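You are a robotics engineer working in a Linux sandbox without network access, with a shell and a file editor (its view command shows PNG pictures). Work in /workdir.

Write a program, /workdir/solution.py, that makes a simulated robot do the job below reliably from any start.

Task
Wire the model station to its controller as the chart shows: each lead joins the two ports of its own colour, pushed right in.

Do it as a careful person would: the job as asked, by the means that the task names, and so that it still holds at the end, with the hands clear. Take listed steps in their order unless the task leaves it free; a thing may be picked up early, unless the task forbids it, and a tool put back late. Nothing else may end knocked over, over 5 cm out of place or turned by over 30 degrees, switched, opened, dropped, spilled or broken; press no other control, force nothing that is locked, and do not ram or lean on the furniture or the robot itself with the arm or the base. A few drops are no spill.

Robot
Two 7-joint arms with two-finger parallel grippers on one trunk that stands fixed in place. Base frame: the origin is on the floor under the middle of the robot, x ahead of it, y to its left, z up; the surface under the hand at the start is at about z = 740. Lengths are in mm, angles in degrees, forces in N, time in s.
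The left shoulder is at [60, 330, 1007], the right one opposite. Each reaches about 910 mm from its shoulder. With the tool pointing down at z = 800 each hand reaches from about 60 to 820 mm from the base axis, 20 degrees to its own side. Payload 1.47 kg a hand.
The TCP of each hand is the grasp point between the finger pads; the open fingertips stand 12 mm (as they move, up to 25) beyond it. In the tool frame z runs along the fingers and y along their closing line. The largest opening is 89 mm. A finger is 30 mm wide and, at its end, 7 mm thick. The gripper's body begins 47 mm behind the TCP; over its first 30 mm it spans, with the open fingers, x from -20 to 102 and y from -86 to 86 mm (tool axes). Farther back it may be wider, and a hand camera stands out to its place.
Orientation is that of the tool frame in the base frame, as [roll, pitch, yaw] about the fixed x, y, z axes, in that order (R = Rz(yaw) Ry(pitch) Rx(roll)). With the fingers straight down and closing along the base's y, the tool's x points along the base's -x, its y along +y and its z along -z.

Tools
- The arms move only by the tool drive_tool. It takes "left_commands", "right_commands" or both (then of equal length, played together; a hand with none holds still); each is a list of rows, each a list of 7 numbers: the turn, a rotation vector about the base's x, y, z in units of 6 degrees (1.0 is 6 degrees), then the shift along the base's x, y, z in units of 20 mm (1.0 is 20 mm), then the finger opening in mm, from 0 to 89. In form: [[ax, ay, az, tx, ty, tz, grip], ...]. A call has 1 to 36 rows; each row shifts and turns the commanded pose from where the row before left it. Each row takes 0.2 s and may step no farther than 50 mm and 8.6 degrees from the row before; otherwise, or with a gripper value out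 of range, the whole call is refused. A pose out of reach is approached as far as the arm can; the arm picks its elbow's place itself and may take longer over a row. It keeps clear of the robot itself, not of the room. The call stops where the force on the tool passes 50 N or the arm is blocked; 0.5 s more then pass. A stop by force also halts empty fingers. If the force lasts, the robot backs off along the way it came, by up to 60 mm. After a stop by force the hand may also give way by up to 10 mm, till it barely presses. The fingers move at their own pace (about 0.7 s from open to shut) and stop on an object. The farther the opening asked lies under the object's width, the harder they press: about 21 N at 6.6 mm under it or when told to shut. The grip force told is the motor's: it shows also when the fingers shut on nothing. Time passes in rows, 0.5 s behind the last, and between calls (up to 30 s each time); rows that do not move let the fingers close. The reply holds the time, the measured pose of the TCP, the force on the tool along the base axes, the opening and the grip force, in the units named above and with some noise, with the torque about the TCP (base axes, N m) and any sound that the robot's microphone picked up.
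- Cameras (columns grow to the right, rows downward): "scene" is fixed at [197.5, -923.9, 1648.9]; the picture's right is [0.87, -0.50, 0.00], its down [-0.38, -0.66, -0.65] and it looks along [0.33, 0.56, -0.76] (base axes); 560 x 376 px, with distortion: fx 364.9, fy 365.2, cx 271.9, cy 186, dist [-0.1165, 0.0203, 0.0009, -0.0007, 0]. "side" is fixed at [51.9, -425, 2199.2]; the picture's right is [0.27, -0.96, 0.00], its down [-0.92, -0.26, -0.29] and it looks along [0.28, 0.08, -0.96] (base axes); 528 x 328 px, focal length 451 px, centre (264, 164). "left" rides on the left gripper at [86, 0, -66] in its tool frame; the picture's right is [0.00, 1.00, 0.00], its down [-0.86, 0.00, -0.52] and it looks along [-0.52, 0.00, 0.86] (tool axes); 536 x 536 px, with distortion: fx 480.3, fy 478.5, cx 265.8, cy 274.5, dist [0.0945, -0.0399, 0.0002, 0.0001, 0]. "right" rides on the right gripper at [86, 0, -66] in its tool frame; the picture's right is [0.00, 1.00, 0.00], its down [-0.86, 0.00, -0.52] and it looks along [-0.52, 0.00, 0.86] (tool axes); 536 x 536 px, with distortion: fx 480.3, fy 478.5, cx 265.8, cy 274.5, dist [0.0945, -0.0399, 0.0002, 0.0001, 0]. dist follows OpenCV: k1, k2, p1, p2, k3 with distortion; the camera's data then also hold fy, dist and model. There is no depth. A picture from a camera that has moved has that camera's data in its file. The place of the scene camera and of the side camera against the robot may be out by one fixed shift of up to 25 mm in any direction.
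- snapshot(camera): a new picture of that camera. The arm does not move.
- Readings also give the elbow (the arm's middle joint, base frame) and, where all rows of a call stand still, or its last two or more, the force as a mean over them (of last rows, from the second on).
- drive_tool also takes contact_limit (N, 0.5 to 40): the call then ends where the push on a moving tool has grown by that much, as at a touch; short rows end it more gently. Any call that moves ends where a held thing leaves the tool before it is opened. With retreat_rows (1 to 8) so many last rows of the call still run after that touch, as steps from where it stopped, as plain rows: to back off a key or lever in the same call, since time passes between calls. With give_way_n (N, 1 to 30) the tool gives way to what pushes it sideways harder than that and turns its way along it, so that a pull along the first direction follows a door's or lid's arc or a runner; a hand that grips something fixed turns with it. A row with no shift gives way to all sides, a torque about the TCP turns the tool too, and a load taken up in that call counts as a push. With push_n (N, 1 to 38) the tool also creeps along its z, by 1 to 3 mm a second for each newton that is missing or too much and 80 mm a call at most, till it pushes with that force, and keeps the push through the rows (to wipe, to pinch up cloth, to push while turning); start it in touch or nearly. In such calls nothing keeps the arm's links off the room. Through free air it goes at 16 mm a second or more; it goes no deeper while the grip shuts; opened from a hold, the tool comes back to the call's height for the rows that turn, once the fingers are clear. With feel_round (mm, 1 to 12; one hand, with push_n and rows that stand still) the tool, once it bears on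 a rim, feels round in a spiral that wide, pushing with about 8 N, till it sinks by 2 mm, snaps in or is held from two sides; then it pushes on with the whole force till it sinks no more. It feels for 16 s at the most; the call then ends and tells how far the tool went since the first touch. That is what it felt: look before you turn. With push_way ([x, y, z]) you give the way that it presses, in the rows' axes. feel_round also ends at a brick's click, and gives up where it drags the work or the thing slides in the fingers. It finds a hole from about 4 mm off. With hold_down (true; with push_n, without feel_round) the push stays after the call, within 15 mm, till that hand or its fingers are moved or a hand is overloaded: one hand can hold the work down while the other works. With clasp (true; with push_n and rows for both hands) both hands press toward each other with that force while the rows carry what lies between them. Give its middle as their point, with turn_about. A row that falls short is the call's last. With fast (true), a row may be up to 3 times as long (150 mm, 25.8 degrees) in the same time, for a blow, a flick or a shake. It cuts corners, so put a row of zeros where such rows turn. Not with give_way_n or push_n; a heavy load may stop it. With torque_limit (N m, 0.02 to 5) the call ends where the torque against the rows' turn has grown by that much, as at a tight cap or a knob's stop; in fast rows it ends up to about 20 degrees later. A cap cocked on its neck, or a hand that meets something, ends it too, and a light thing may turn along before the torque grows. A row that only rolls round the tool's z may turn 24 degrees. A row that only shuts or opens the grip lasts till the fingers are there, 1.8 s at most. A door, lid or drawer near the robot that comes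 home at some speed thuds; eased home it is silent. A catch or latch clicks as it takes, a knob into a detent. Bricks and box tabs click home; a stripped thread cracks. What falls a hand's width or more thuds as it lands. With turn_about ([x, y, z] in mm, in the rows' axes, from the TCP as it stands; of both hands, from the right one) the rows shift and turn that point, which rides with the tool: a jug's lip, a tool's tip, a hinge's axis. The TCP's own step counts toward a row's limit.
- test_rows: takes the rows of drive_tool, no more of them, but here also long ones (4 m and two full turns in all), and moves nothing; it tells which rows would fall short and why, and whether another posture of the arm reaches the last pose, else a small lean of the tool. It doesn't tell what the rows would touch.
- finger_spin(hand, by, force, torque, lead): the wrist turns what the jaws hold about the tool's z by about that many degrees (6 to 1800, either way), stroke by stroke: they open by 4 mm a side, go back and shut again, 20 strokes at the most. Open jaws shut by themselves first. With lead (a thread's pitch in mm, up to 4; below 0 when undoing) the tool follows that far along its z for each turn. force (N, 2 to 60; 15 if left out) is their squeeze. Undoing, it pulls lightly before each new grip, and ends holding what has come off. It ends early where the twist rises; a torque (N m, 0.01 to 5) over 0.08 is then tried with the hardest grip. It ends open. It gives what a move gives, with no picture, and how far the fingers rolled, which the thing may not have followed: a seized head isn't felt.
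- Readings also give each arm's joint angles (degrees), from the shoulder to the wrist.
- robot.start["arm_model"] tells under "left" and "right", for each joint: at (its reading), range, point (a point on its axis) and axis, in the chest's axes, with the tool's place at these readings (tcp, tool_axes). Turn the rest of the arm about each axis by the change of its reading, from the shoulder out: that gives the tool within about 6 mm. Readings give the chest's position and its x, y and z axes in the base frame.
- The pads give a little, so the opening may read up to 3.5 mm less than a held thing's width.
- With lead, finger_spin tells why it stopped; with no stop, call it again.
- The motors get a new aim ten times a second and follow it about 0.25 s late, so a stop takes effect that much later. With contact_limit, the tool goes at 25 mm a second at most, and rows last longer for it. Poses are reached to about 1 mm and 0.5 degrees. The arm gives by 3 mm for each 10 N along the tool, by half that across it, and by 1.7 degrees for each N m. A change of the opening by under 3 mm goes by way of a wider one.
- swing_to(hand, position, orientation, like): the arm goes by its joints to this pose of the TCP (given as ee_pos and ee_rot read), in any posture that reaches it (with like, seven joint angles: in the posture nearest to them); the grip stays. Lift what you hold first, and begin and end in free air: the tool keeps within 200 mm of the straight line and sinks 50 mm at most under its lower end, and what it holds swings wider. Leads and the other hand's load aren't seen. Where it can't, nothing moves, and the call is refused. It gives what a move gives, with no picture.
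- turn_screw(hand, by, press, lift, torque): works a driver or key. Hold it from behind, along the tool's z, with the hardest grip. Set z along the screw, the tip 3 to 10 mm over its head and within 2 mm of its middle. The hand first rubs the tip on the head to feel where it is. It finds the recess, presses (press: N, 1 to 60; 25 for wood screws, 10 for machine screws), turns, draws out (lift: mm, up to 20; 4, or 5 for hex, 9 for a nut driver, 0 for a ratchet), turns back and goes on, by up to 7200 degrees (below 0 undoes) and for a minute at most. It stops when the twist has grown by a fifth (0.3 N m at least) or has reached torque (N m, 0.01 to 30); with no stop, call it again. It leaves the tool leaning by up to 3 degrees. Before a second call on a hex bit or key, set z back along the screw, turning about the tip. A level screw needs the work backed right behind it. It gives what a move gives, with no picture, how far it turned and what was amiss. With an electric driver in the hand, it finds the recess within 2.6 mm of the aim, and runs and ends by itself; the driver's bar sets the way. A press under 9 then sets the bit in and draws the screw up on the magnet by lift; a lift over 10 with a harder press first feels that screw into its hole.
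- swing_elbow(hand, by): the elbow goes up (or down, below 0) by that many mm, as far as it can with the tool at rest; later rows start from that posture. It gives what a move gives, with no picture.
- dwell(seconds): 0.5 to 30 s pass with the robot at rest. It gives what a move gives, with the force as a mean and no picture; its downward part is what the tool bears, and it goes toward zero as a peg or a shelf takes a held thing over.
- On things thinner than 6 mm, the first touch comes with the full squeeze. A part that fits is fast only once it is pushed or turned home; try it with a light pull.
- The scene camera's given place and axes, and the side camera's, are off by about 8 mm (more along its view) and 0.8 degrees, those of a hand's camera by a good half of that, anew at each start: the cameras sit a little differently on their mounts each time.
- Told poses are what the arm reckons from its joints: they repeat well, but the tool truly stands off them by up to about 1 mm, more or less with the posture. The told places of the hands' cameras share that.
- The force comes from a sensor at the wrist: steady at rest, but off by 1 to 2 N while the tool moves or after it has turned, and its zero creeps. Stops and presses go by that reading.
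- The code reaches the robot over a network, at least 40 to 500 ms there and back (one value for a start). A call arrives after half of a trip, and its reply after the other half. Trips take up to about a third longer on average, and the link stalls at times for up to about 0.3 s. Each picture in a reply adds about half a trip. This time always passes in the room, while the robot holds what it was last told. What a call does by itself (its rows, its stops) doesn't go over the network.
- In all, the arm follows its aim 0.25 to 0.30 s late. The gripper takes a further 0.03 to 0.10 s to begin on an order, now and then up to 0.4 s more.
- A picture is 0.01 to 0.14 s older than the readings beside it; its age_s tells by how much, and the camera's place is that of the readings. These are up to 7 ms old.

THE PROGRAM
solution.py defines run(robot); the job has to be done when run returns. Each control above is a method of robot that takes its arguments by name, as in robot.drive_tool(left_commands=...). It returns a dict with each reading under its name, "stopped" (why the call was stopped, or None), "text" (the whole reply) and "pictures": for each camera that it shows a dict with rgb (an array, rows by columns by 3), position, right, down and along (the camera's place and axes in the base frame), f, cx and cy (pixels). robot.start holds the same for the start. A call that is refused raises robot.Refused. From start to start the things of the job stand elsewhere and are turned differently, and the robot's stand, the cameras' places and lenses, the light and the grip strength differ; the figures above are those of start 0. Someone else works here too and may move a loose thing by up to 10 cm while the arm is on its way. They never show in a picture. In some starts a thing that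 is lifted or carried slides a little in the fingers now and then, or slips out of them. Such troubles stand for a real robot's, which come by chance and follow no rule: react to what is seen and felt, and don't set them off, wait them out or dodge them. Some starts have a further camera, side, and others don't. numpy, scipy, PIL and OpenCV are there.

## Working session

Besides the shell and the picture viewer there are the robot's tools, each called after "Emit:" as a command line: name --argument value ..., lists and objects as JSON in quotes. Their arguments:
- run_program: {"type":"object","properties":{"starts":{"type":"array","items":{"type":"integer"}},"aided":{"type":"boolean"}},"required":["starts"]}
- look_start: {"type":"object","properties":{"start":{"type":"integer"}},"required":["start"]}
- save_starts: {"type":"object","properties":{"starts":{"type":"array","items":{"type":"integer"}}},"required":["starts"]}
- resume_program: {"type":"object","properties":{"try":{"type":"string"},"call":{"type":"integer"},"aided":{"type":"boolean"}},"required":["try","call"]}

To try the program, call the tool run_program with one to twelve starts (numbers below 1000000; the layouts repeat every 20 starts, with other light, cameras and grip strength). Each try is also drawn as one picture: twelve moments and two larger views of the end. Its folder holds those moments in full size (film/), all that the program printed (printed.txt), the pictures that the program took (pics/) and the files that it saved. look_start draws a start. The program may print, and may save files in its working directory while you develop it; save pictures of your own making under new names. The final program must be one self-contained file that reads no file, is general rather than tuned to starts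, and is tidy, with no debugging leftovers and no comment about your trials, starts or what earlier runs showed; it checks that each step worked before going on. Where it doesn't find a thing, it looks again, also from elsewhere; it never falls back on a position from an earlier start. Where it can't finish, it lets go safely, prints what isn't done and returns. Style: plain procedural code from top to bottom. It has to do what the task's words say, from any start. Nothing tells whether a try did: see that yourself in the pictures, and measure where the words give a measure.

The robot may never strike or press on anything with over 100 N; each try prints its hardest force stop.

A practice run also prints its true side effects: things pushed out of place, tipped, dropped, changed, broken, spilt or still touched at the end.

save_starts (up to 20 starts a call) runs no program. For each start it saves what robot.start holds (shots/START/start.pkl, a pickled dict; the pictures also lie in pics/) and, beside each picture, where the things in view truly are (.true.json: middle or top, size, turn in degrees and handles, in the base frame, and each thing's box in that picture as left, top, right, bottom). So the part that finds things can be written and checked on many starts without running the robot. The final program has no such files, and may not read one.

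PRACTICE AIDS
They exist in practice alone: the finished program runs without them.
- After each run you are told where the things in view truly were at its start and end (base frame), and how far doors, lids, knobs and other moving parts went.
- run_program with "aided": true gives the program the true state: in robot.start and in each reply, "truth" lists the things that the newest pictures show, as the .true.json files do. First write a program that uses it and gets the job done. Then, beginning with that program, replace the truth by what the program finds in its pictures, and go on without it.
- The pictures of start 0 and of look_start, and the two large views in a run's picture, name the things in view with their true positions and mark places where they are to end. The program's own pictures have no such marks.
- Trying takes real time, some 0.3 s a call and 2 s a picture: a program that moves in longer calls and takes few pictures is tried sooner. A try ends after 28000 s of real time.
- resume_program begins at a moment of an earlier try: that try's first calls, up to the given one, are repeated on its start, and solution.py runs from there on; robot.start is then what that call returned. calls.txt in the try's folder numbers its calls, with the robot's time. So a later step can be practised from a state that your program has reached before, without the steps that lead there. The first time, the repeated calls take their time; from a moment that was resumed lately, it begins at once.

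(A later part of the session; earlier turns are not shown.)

```bash
cd /workdir && ls && wc -l parts/*.py && cat build.py dev.py t_g.py devlog.py lg.sh
```

```text
__pycache__
build.py
cam.py
dev.py
devlog.py
ed.py
lg.sh
lib0.py
mont.py
parts
parts_v2
pics
ports.pkl
probe1.py
runs
shots
solution.py
start0
t_a.py
t_b.py
t_c.py
t_col.py
t_col2.py
t_d.py
t_e.py
t_f.py
t_fing.py
t_g.py
t_held.py
t_ik.py
t_leads.py
t_mount.py
t_ports.py
t_prof.py
t_tint.py
truth.py
v
   68 parts/a_head.py
  170 parts/b_move.py
  107 parts/c_cam.py
  161 parts/d_ports.py
  220 parts/e_leads.py
  182 parts/f_look.py
  347 parts/g_act.py
   54 parts/h_run.py
 1309 total
import glob,sys
src=''.join(open(f).read() for f in sorted(glob.glob('/workdir/parts/*.py')))
if 'final' in sys.argv:
    src=''.join(l for l in src.splitlines(True) if not l.rstrip().endswith('# dev'))
else:
    src=src.replace('\nHANDS = ','\nimport sys; sys.path.insert(0,"/workdir"); from devlog import *\nHANDS = ',1)
open('/workdir/solution.py','w').write(src)
import glob,pickle,numpy as np,cv2
import types
def load():
    m=types.ModuleType('m')
    import devlog; m.__dict__.update({k:v for k,v in vars(devlog).items() if not k.startswith('__')})
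    src=''.join(open(f).read() for f in sorted(glob.glob('/workdir/parts/*.py')))
    exec(compile(src,'parts','exec'),m.__dict__); np.set_printoptions(precision=2,suppress=True,linewidth=200); return m
def L(f): return pickle.load(open(f,'rb'))
def state(run,n):
    """rig, hand and picture of a saved moment"""
    hand,pic,st=L('%s/s%03d.pkl'%(run,n)); pic['rgb']=cv2.imread('%s/s%03d.png'%(run,n))[...,::-1].copy()
    rig=types.SimpleNamespace(**st)
    rig.robot=types.SimpleNamespace(snapshot=lambda camera:{'pictures':{camera:pic}})
    return rig,hand,pic
from dev import *
import sys,devlog,re,time
m=load()
m.note=lambda *a:print('   ',*a)
def look(run,n):
    rig,hand,pic=state(run,n); rig.chart_edge=getattr(rig,'chart_edge',-60)
    if not hasattr(rig,'tries'):
        rig.ports={k:m.SimpleNamespace(place=p) for k,p in sorted(rig.ports.items(),key=lambda kv:-kv[1][1])}
        rig.tries=dict.fromkeys(m.COLOURS,0)
    return rig,m.look_down(rig,hand)
if __name__=='__main__':
  for d in sorted(glob.glob('runs/007*')):
    out=[]
    for l in open(d+'/log.txt'):
        if ' plan ' in l: key=eval(re.search(r"\('.*?'\)",l).group(0))
        if ' close ' in l:
            n=int(l.split('|')[0])
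            if d.endswith('start1') and n>290: break
            rig,top=look(d,n); P=m.position_of(rig,state(d,n)[1])
            ps=m.find_plugs(top,key[1])
            if ps:
                p=min(ps,key=lambda p:np.linalg.norm(p.place-P)); out.append('%d:%s%.2f/%d/%d'%(n,key[1][:3],p.score,p.state,p.opening) if p.state or p.score<.85 else '.')
            else: out.append('%d:none'%n)
    print(d[9:],*out)
import pickle,numpy as np,cv2,time,os
from types import SimpleNamespace
np.set_printoptions(precision=1,suppress=True,linewidth=250,legacy='1.25')
D=SimpleNamespace(rig=None,n=0,f=None)
PAL=dict(red=(255,0,0),black=(0,0,0),yellow=(255,255,0),green=(0,200,0),white=(255,255,255),blue=(0,0,255))
def dev_begin(rig):
    D.rig=rig; D.f=open('log.txt','w',buffering=1); D.calls=0
    robot=rig.robot
    class P:
        Refused=robot.Refused
        def __getattr__(s,name):
            def f(**kw):
                D.calls+=1
                try: r=getattr(robot,name)(**kw)
                except robot.Refused as e:
                    note('REFUSED',name,str(e)[:300],{k:np.round(v,0) for k,v in kw.items() if k in('position','like')}); raise
                ex=[l for l in r['text'].split('\n') if l.startswith(('heard','stopped')) or 'short' in l or 'reach' in l]
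                if ex and 'feel_round' not in kw: note('   >>',name,[l[:150] for l in ex])
                return r
            return f
    rig.robot=P()
def note(*a):
    if D.f: print('%d|%.0f'%(D.calls,D.rig.now['clock']),*[('%.1f'%x if isinstance(x,float) else x) for x in a],file=D.f)
def dev_picture(rig,hand,picture):
    D.n+=1
    if D.f:
        st={k:v for k,v in vars(rig).items() if k not in('robot','now')}
        st['now']={k:v for k,v in rig.now.items() if k not in('pictures','arm_model')}
        pic={k:v for k,v in picture.items() if k!='rgb'}
        pickle.dump((hand,pic,st),open('s%03d.pkl'%D.calls,'wb'))
        cv2.imwrite('s%03d.png'%D.calls,picture['rgb'][...,::-1])
def paint(top):
    im=np.full(top.seen.shape+(3,),60,np.uint8); im[top.seen]=(120,60,120); im[top.table]=(170,140,110)
    for c in PAL: im[top.masks[c]]=PAL[c]
    return im
def dev_top(rig,top):
    if D.f: cv2.imwrite('t%03d.png'%D.calls,paint(top)[::-1,:,::-1])
def dev_end(rig):
    note('END',len(rig.wired),rig.tries)
    pickle.dump(({k:p.place for k,p in rig.ports.items()},rig.facing),open('ports.pkl','wb'))

D.drops=set()
def dev_drop(rig,hand,key,keep_still):
    """practice only: open the fingers once in front of chosen ports"""
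    if key in D.drops:
        D.drops.discard(key); note('DROP',key); keep_still(rig,hand,opening=24); keep_still(rig,hand,opening=0)
#!/bin/bash
# compact log
sed -e "s/'chest position[^']*', //; s/'chest axes[^']*', //; s/'stopped in row [0-9]* (\(left\|right\) hand): it sank and bears again.*/SANK/; s/'the \(left\|right\) tool went since the first touch:/went/; s/namespace//; s/; the commanded pose.*//; s/np.float64//g" $1/log.txt | cut -c1-${2:-200}
```

```bash
cd /workdir && cat parts/a_*.py parts/b_*.py parts/c_*.py parts/d_*.py
```

```text
"""Wire a model station to its controller: six leads, twelve plugs, each into the port of its colour."""
from contextlib import suppress
from itertools import product
from types import SimpleNamespace

import cv2
import numpy as np
from scipy import fft, ndimage
from scipy.optimize import linear_sum_assignment
from scipy.sparse.csgraph import dijkstra
from scipy.spatial.distance import cdist
from scipy.spatial.transform import Rotation

HANDS = ("right", "left")
COLOURS = ("red", "black", "yellow", "green", "white", "blue")
TABLE_Z = 740.0
TRAVEL_Z = TABLE_Z + 140
UP = np.array([0.0, 0.0, 1.0])


# ---------------------------------------------------------------- geometry

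def turn(axis, degrees):
    return Rotation.from_euler(axis, degrees, degrees=True).as_matrix()


def way(heading):
    """Level unit vector with this heading."""
    return np.array([np.cos(np.radians(heading)), np.sin(np.radians(heading)), 0.0])


def heading_of(vector):
    return float(np.degrees(np.arctan2(vector[1], vector[0])))


def wrap(degrees):
    return (degrees + 180) % 360 - 180


def at_height(place, height):
    return np.array([place[0], place[1], height])


def tool_axes(heading, tilt=0.0):
    """Fingers down, camera looking along the heading; tilt swings the fingers toward the heading."""
    return turn("z", heading) @ turn("y", -tilt) @ np.diag([-1.0, 1.0, -1.0])


def robust_fit(misfit, values):
    """Values that make the misfits small, with little weight on misfits well over one."""
    values = np.array(values, float)
    for step in range(12):
        off = misfit(values)
        if step % 6 == 0:
            slope = np.array([misfit(values + nudge) - off for nudge in 0.01 * np.eye(len(values))]).T / 0.01
        weighted = slope.T / np.sqrt(1 + (off / 1.5) ** 2)
        values -= np.linalg.solve(weighted @ slope + 1e-6 * np.eye(len(values)), weighted @ off)
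    return values


def correlate(layers, kernels):
    """Every square kernel slid over every layer; the layers wrap round at their borders."""
    height, width = layers.shape[-2:]
    shape = (fft.next_fast_len(height, True), fft.next_fast_len(width, True))
    spectra = fft.rfft2(layers, shape)[None] * np.conj(fft.rfft2(kernels, shape))[:, None]
    half = kernels.shape[-1] // 2
    return np.roll(fft.irfft2(spectra, shape), (half, half), (2, 3))[..., :height, :width]

# ---------------------------------------------------------------- arms

SIDE = {"right": 1, "left": -1}
OPEN = 89.0


def command(rig, control, **arguments):
    reply = getattr(rig.robot, control)(**arguments)
    rig.now.update(reply)
    return reply


def position_of(rig, hand):
    return np.array(rig.now[hand + "_ee_pos"], float)


def axes_of(rig, hand):
    return turn("xyz", rig.now[hand + "_ee_rot"])


def force_on(rig, hand):
    return np.array(rig.now[hand + "_ft_force"], float)


def width_of(rig, hand):
    return rig.now[hand + "_width"]


def shoulder_of(rig, hand):
    return np.array(rig.model[hand]["point"][0])


def arm_pose(rig, hand, angles):
    """The TCP and the tool's axes at these joint angles, and how they change with each angle."""
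    model = rig.model[hand]
    pivots, spindles = np.array(model["point"]), np.array(model["axis"])
    turns = Rotation.from_rotvec(spindles * (angles - model["at"])[:, None], degrees=True).as_matrix()
    axes, origin = np.array(rig.now["chest axes"]).T, np.array(rig.now["chest position"])
    for joint in range(7):
        pivot = pivots[joint].copy()
        pivots[joint], spindles[joint] = origin + axes @ pivot, axes @ spindles[joint]
        axes = axes @ turns[joint]
        origin = pivots[joint] - axes @ pivot
    position = origin + axes @ model["tcp"]
    slope = np.radians(np.hstack([np.cross(spindles, position - pivots), 200 * spindles]).T)
    return position, axes @ np.array(model["tool_axes"]).T, slope


def reach_for(rig, hand, position, wanted, angles, locked):
    """Joint angles for a pose, found from a guess while one joint stays as it is; None if there are none."""
    free = np.arange(7) != locked
    angles = np.array(angles, float)
    for _ in range(30):
        reached, axes, slope = arm_pose(rig, hand, angles)
        off = np.append(position - reached, 200 * Rotation.from_matrix(wanted @ axes.T).as_rotvec())
        if np.linalg.norm(off) < 0.5:
            return angles
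        change = np.linalg.solve(slope[:, free].T @ slope[:, free] + 0.001 * np.eye(6), slope[:, free].T @ off)
        angles[free] += change * min(1, 15 / np.abs(change).max())
    return None


def posture(rig, hand, position, heading, tilt=0.0):
    """Easy joint angles for a pose and their strain, or None. Headings a full turn apart wind the wrist differently.
    The elbow stays upright unless it has to lean to keep the last joint off its stop."""
    model = rig.model[hand]
    low, high = np.array(model["range"]).T
    low[3] = max(low[3], 25)
    bearing = heading_of(position - shoulder_of(rig, hand))
    spin = SIDE[hand] * (bearing - heading + 180)
    if abs(spin) > high[6] + 30:
        return None
    wanted = tool_axes(heading, tilt)
    angles = reach_for(rig, hand, position, wanted, [SIDE[hand] * bearing, 0, 0, 110, 0, 60, spin], 2)
    lean = 0.0 if angles is None else angles[6] - np.clip(angles[6], low[6] + 12, high[6] - 12)
    if lean:
        ahead = 1 if angles[1] > 0 else -1
        twist = ahead * np.degrees(np.arctan2(1.5 * lean, abs(angles[1])))
        guess = angles + [twist, ahead * abs(lean), -twist, 0, lean, 0, -lean]
        angles = reach_for(rig, hand, position, wanted, guess, 6)
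    if angles is None or (angles < low + 5).any() or (angles > high - 5).any():
        return None
    excess = (angles - np.clip(angles, low + 18, high - 18))[:6]
    return SimpleNamespace(angles=angles, strain=3 * (abs(lean) + np.abs(excess).sum()))


def windings(heading):
    return [wrap(heading) + turns for turns in (-360, 0, 360)]


def easiest_winding(rig, hand, position, heading, tilt=0.0):
    """The winding of a heading that this hand takes most easily from where it is, or None."""
    spin = rig.now[hand + "_joint angles"][6]
    options = [(posture(rig, hand, position, wound, tilt), wound) for wound in windings(heading)]
    options = [(found.strain + 0.2 * abs(found.angles[6] - spin), wound) for found, wound in options if found]
    return min(options)[1] if options else None


def drive(rig, hand, position, axes=None, opening=None, step=25.0, **options):
    """Move the tool in a straight line; tells whether it got there without a stop."""
    if opening is not None:
        rig.opening[hand] = float(opening)
    shift = position - position_of(rig, hand)
    spin = np.zeros(3) if axes is None else Rotation.from_matrix(axes @ axes_of(rig, hand).T).as_rotvec(degrees=True)
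    count = int(min(36, 1 + max(np.linalg.norm(shift) / step, np.linalg.norm(spin) / 6)))
    row = [*(spin / count / 6).tolist(), *(shift / count / 20).tolist(), rig.opening[hand]]
    return not command(rig, "drive_tool", **{hand + "_commands": [row] * count}, **options)["stopped"]


def keep_still(rig, hand, rows=1, opening=None, **options):
    if opening is not None:
        rig.opening[hand] = float(opening)
    return command(rig, "drive_tool", **{hand + "_commands": [[0.0] * 6 + [rig.opening[hand]]] * rows}, **options)


def draw(rig, hand, position):
    """Move a hand that holds a cable, short leg by short leg, and stop as soon as the cable drags on something."""
    start, slack = position_of(rig, hand), force_on(rig, hand)
    for point in np.linspace(start, position, 2 + int(np.linalg.norm(position - start) / 60))[1:]:
        if not drive(rig, hand, point, step=5, contact_limit=4) or np.linalg.norm(force_on(rig, hand) - slack) > 4:
            return False
    return True


def rise(rig, hand, height):
    position = position_of(rig, hand)
    if position[2] < height - 15:
        drive(rig, hand, at_height(position, height))


def swing_like(rig, hand, position, axes, angles):
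    orientation = Rotation.from_matrix(axes).as_euler("xyz", degrees=True)
    command(rig, "swing_to", hand=hand, position=position.tolist(), orientation=orientation.tolist(),
            like=angles.tolist())
    return np.linalg.norm(position_of(rig, hand) - position) < 10


def swing(rig, hand, position, heading, tilt=0.0):
    """Take the tool through free air to a pose with this winding, in two halves if need be; tells whether it got there."""
    found = posture(rig, hand, position, heading, tilt)
    if not found:
        return False
    mirrored = wrap(found.angles * [1, -1, 1, 1, 1, 1, 1] + [180, 0, 180, 0, 0, 0, 0])
    twins = [found.angles] + [mirrored] * bool(np.abs(mirrored[:3]).max() < 140)
    twins.sort(key=lambda angles: np.abs(angles - rig.now[hand + "_joint angles"]).sum())
    for angles, in_halves in product(twins, (False, True)):
        with suppress(rig.robot.Refused):
            if in_halves:
                halfway = (angles + rig.now[hand + "_joint angles"]) / 2
                middle, axes, _ = arm_pose(rig, hand, halfway)
                middle[2] = max(middle[2], position[2], position_of(rig, hand)[2])
                swing_like(rig, hand, middle, axes, halfway)
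            return swing_like(rig, hand, position, tool_axes(heading, tilt), angles)
    return False


def park(rig, hand):
    """Put an arm away, high up at its own side."""
    place = np.array([250.0, -560.0 * SIDE[hand], TABLE_Z + 340])
    if np.linalg.norm(position_of(rig, hand) - place) > 20:
        rise(rig, hand, TRAVEL_Z)
        swing(rig, hand, place, 30 if hand == "right" else 120)


def take_turn(rig, hand):
    """Make room for one arm to work."""
    park(rig, "left" if hand == "right" else "right")
    rise(rig, hand, TRAVEL_Z)



# ---------------------------------------------------------------- cameras

def make_view(picture, error=np.zeros(6)):
    """A picture with its camera; error is the mount's shift (mm) and turn (degrees) in camera axes."""
    axes = np.array([picture["right"], picture["down"], picture["along"]], float).T
    axes = Rotation.from_matrix(axes).as_matrix()
    return SimpleNamespace(
        picture=picture, rgb=picture["rgb"],
        place=np.array(picture["position"], float) + axes @ error[:3],
        axes=axes @ Rotation.from_rotvec(error[3:], degrees=True).as_matrix(),
        focal=np.array([picture["f"], picture.get("fy", picture["f"])]),
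        centre=np.array([picture["cx"], picture["cy"]]),
        dist=np.array(picture.get("dist", np.zeros(5)), float))


def project(view, points):
    """Pixels of points in the base frame; points far outside the view land outside the picture."""
    local = (np.asarray(points, float) - view.place) @ view.axes
    flat = np.clip(local[..., :2] / np.maximum(local[..., 2:], 1e-3), -0.9, 0.9)
    x, y = flat[..., 0], flat[..., 1]
    k1, k2, p1, p2, k3 = view.dist
    r2 = x * x + y * y
    gain = 1 + r2 * (k1 + r2 * (k2 + r2 * k3))
    bent = np.stack([x * gain + 2 * p1 * x * y + p2 * (r2 + 2 * x * x),
                     y * gain + 2 * p2 * x * y + p1 * (r2 + 2 * y * y)], -1)
    return bent * view.focal + view.centre


def sight(view, pixel):
    """Direction in the base frame in which a pixel looks."""
    lens = np.array([[view.focal[0], 0, view.centre[0]], [0, view.focal[1], view.centre[1]], [0, 0, 1]])
    flat = cv2.undistortPoints(np.array(pixel, float).reshape(1, 1, 2), lens, view.dist).ravel()
    return view.axes @ np.append(flat, 1.0)


def meet(view, pixel, point, normal):
    """Where a pixel's line of sight meets a plane."""
    ray = sight(view, pixel)
    return view.place + ray * ((point - view.place) @ normal) / (ray @ normal)


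def sample(image, pixels, outside=0.0):
    """Interpolated values of an image at an array of pixels."""
    pixels = np.asarray(pixels, np.float32)
    grid = pixels.reshape(pixels.shape[0], -1, 2)
    values = cv2.remap(np.asarray(image, np.float32), grid, None, cv2.INTER_LINEAR, borderValue=(outside,) * 4)
    return values.reshape(pixels.shape[:-1] + image.shape[2:])


def log_colour(rgb, blur=0.6):
    return np.log(cv2.GaussianBlur(rgb.astype(np.float32), (0, 0), blur) + 8.0)


def in_tool_frame(picture, position, axes):
    """The same picture with its camera given in the tool's frame."""
    local = {name: axes.T @ np.array(picture[name]) for name in ("right", "down", "along")}
    return {**picture, **local, "position": axes.T @ (np.array(picture["position"]) - position)}


def finger_outline(opening):
    """Points on three straight edges of each open finger, and points just off the finger beside them."""
    steps = np.linspace(0, 1, 9)[:, None]
    points = []
    for side in (-1, 1):
        pad = side * opening / 2
        for first, last, outward in (
                ([10, pad, 11.2], [-10, pad, 11.2], [0, 0, 1]),
                ([-14.5, pad, 6], [-14.5, pad, -9], [-1, 0, 0]),
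                ([15, pad + side * 3.0, 11.6], [15, pad + side * 5.5, 11.6], [0, 0, 1])):
            edge = np.array(first) + steps * (np.array(last) - np.array(first))
            along = (edge[-1] - edge[0]) / np.linalg.norm(edge[-1] - edge[0])
            points.append(np.stack([edge, edge + along, edge + outward], 1))
    return np.concatenate(points)


def find_fingers(mount, images, opening):
    """Where the edges of the open fingers show: their points in the tool frame, pixels and normals."""
    bright = log_colour(np.percentile(images, 75, axis=0), 0.7).mean(2)
    outline = finger_outline(opening)
    view = make_view(mount)
    pixels = project(view, outline)
    normals = (pixels[:, 1] - pixels[:, 0])[:, ::-1] * [1, -1]
    normals *= np.sign(((pixels[:, 2] - pixels[:, 0]) * normals).sum(1, keepdims=True))
    normals /= np.linalg.norm(normals, axis=1, keepdims=True)
    shift = np.zeros(3)
    for reach, step, gap in ((14, 1.0, 4.0), (1.5, 0.25, 1.5)):
        span = np.arange(-reach, reach + 0.01, step)
        shifts = shift + np.stack(np.meshgrid(span, span, span), -1).reshape(-1, 3)
        pixels = project(view, outline[:, 0] - shifts[:, None])
        inner = sample(bright, pixels - gap * normals, 9.0)
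        contrast = np.clip(sample(bright, pixels + gap * normals) - inner, 0, 0.7)
        shift = shifts[contrast.sum(1).argmax()]
    pixels = project(view, outline[:, 0] - shift)
    offsets = np.arange(-4, 4.01, 0.25)
    profile = np.exp(sample(bright, pixels[:, None] + offsets[:, None] * normals[:, None]))
    rise = np.maximum(np.gradient(profile, axis=1), 0) ** 3
    clear = profile[:, -3:].mean(1) > 1.4 * profile[:, :3].mean(1)
    found = pixels + normals * ((rise @ offsets) / (rise.sum(1) + 1e-9))[:, None]
    return SimpleNamespace(mount=mount, points=outline[clear, 0], pixels=found[clear], normals=normals[clear])


def finger_misfit(fingers, error):
    """How badly a mount error explains the fingers' edges, with a pull toward small errors."""
    off = ((project(make_view(fingers.mount, error), fingers.points) - fingers.pixels) * fingers.normals).sum(1)
    return np.concatenate([off / 1.0, error[:3] / 6.0, error[3:] / 0.3])


# ---------------------------------------------------------------- ports

DISC = 11.0
PORT_Z = TABLE_Z + 40
BOXES = ("controller", "station")
DISC_LOOKS = {"red": (0.85, 0.04, -0.95), "black": (0, -0.04, -1.26), "yellow": (0.12, 1.03, -0.63),
              "green": (-0.65, 0.4, -0.9), "white": (-0.06, -0.14, -0.05), "blue": (-0.35, -0.69, -0.75)}


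def face_picture(view, middle, heading, half_width, half_height, scale):
    """The view laid out on the upright plane through middle that faces against the heading."""
    across = np.arange(-half_width, half_width + 1e-6, scale)
    height = np.arange(-half_height, half_height + 1e-6, scale)
    points = middle + across[None, :, None] * way(heading + 90) + height[:, None, None] * UP
    pixels = project(view, points)
    return sample(log_colour(view.rgb), pixels, np.nan), points


def roundness(image, scale, radius):
    """For each pixel, the share of the colour variation around it that depends on the distance alone."""
    unseen = np.isnan(image[..., 0])
    layers = np.nan_to_num(image - np.nanmean(image, (0, 1))).transpose(2, 0, 1)
    layers = np.concatenate([layers, (layers ** 2).sum(0, keepdims=True), unseen[None]]).astype(np.float32)
    size = int(radius / scale) + 1
    distance = np.hypot(*np.mgrid[-size:size + 1, -size:size + 1]) * scale
    rings = np.array([np.floor(distance) == inner for inner in range(int(radius))], np.float32)
    shares = rings.sum((1, 2)) / rings.sum()
    means = correlate(layers, rings / rings.sum((1, 2), keepdims=True))
    mean = np.tensordot(shares, means, 1)
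    explained = np.tensordot(shares, ((means[:, :3] - mean[:3]) ** 2).sum(1), 1)
    score = explained / (mean[3] - (mean[:3] ** 2).sum(0) + 0.01) * (mean[4] < 0.001)
    return np.pad(score[size:-size, size:-size], size)


def spot_discs(view, distances):
    """The ports that a view shows, looked for at about these distances ahead of the robot."""
    spots = []
    for x in distances:
        middle = np.array([x, view.place[1], PORT_Z])
        image, points = face_picture(view, middle, 0, 280, 45, 1.0)
        if np.isnan(image).all():
            continue
        score = roundness(image, 1.0, DISC + 3)
        for row, column in zip(*np.nonzero((score == ndimage.maximum_filter(score, 21)) & (score > 0.4))):
            spots.append((score[row, column], meet(view, project(view, points[row, column]), middle, UP)))
    kept = []
    for score, place in sorted(spots, key=lambda spot: -spot[0]):
        if all(np.linalg.norm(place - other) > 15 for other in kept):
            kept.append(place)
    return list(filter(None, [measure_disc(view, place, 0, 3) for place in kept]))


def measure_disc(view, place, heading, reach):
    """The port near place: its pixel and place, how round it is, and its colour alone and against the box; or None."""
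    scale = 0.5
    half = DISC + 3 + reach
    if np.abs(project(view, place) - view.centre).max() > view.centre.max():
        return None
    image, points = face_picture(view, place, heading, half, half, scale)
    if np.isnan(image).mean() > 0.3:
        return None
    score = roundness(image, scale, DISC + 2)
    row, column = np.unravel_index(score.argmax(), score.shape)
    around = score[row - 1:row + 2, column - 1:column + 2]
    if score.max() < 0.5 or around.size < 9 or around.min() <= 0:
        return None
    rise, shift = [(line[0] - line[2]) / (2 * (line[0] - 2 * line[1] + line[2])) for line in (around[:, 1], around[1])]
    middle = points[row, column] + scale * (rise * UP + shift * way(heading + 90))
    distance = np.linalg.norm(points - middle, axis=2)
    colour = np.median(image[(distance > 4) & (distance < 8.5)], 0)
    face = np.nanmedian(image[(distance > DISC + 1.5) & (distance < DISC + 3)], 0)
    pixel = project(view, middle)
    return SimpleNamespace(pixel=pixel, place=meet(view, pixel, place, UP), score=float(score.max()),
                           look=look_of(colour), contrast=look_of(colour - face))


def port_row(spots):
    """The largest set of evenly spaced spots on one line across the table, from left to right."""
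    spots = np.array(spots).reshape(-1, 3)
    row = []
    for heading in np.arange(-20, 20.1, 1.0):
        depth, across = spots @ way(heading), spots @ way(heading + 90)
        for level in depth:
            near = np.nonzero(np.abs(depth - level) < 9)[0]
            near = near[np.argsort(-across[near])]
            groups = np.split(near, np.nonzero(-np.diff(across[near]) > 18)[0] + 1)
            if len(groups) > len(row):
                row = [spots[group].mean(0) for group in groups]
    if len(row) < 2:
        return np.array(row)
    gaps = cdist(row, row)
    return np.array(row)[np.abs(gaps - np.median(np.diag(gaps, 1))).min(1) < 8]


def row_heading(places):
    slope = np.polyfit(places[:, 1], places[:, 0], 1)[0]
    return -float(np.degrees(np.arctan(slope)))


def fit_ports(pictures, fingers, error, places, doubt):
    """Adjust the camera's mount error, and the ports' places by about doubt, to all sightings of the ports."""
    prior = places
    for reach in (7, 3):
        heading = row_heading(places)
        discs = [[measure_disc(make_view(picture, error), place, heading, reach) for place in places]
                 for picture in pictures]
        seen = np.array([[disc is not None for disc in row] for row in discs])
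        pixels = np.array([disc.pixel for row in discs for disc in row if disc]).reshape(-1, 2)

        def misfit(values):
            points = values[6:].reshape(-1, 3)
            shown = np.array([project(make_view(picture, values[:6]), points) for picture in pictures])
            depth = points @ way(row_heading(points))
            return np.concatenate([(shown[seen] - pixels).ravel() / 0.7, finger_misfit(fingers, values[:6]),
                                   (depth - depth.mean()) / 0.5, (points - prior).ravel() / doubt])

        fit = robust_fit(misfit, np.append(error, places))
        error, places = fit[:6], fit[6:].reshape(-1, 3)
    return error, places, list(zip(*discs))


def look_of(colour):
    """Log red/green, log green/blue and log brightness."""
    return np.append(tint_of(colour), colour.mean())


def name_ports(places, sightings):
    """Each port under its box and colour; the colours of a box are told apart among themselves."""
    known = np.array([DISC_LOOKS[colour] for colour in COLOURS])
    sightings = [list(filter(None, discs)) for discs in sightings]
    looks = np.array([np.median([disc.look for disc in discs], 0) for discs in sightings])
    ports = {}
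    for box, members in zip(BOXES, np.split(np.arange(len(places)), 2)):
        unlike = cdist(looks[members] - looks[members].mean(0), known - known.mean(0), "sqeuclidean")
        for member, index in zip(members, linear_sum_assignment(unlike)[1]):
            ports[box, COLOURS[index]] = SimpleNamespace(
                place=places[member], score=max(disc.score for disc in sightings[member]),
                contrast=np.median([disc.contrast for disc in sightings[member]], 0))
    return ports


def resembles(disc, port):
    return np.linalg.norm(disc.contrast - port.contrast) < 0.55


def match_ports(ports, discs):
    """The ports' places, moved as a whole if the discs show that the board has moved."""
    places = np.array([port.place for port in ports])
    alike = np.array([[resembles(disc, port) for port in ports] for disc in discs])
    shown = np.array([disc.place for disc in discs])

    def misfit(moved):
        return (np.where(alike, cdist(shown, moved), np.inf).min(1).clip(max=8) ** 2).sum()

    options = [(places - places[port]) @ turn("z", angle).T + shown[disc]
               for angle in sorted(np.arange(-30, 30.1, 0.5), key=abs) for disc, port in np.argwhere(alike)]
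    best = min([places] + options, key=misfit)
    return best if misfit(best) < 0.5 * misfit(places) - 20 else places
```

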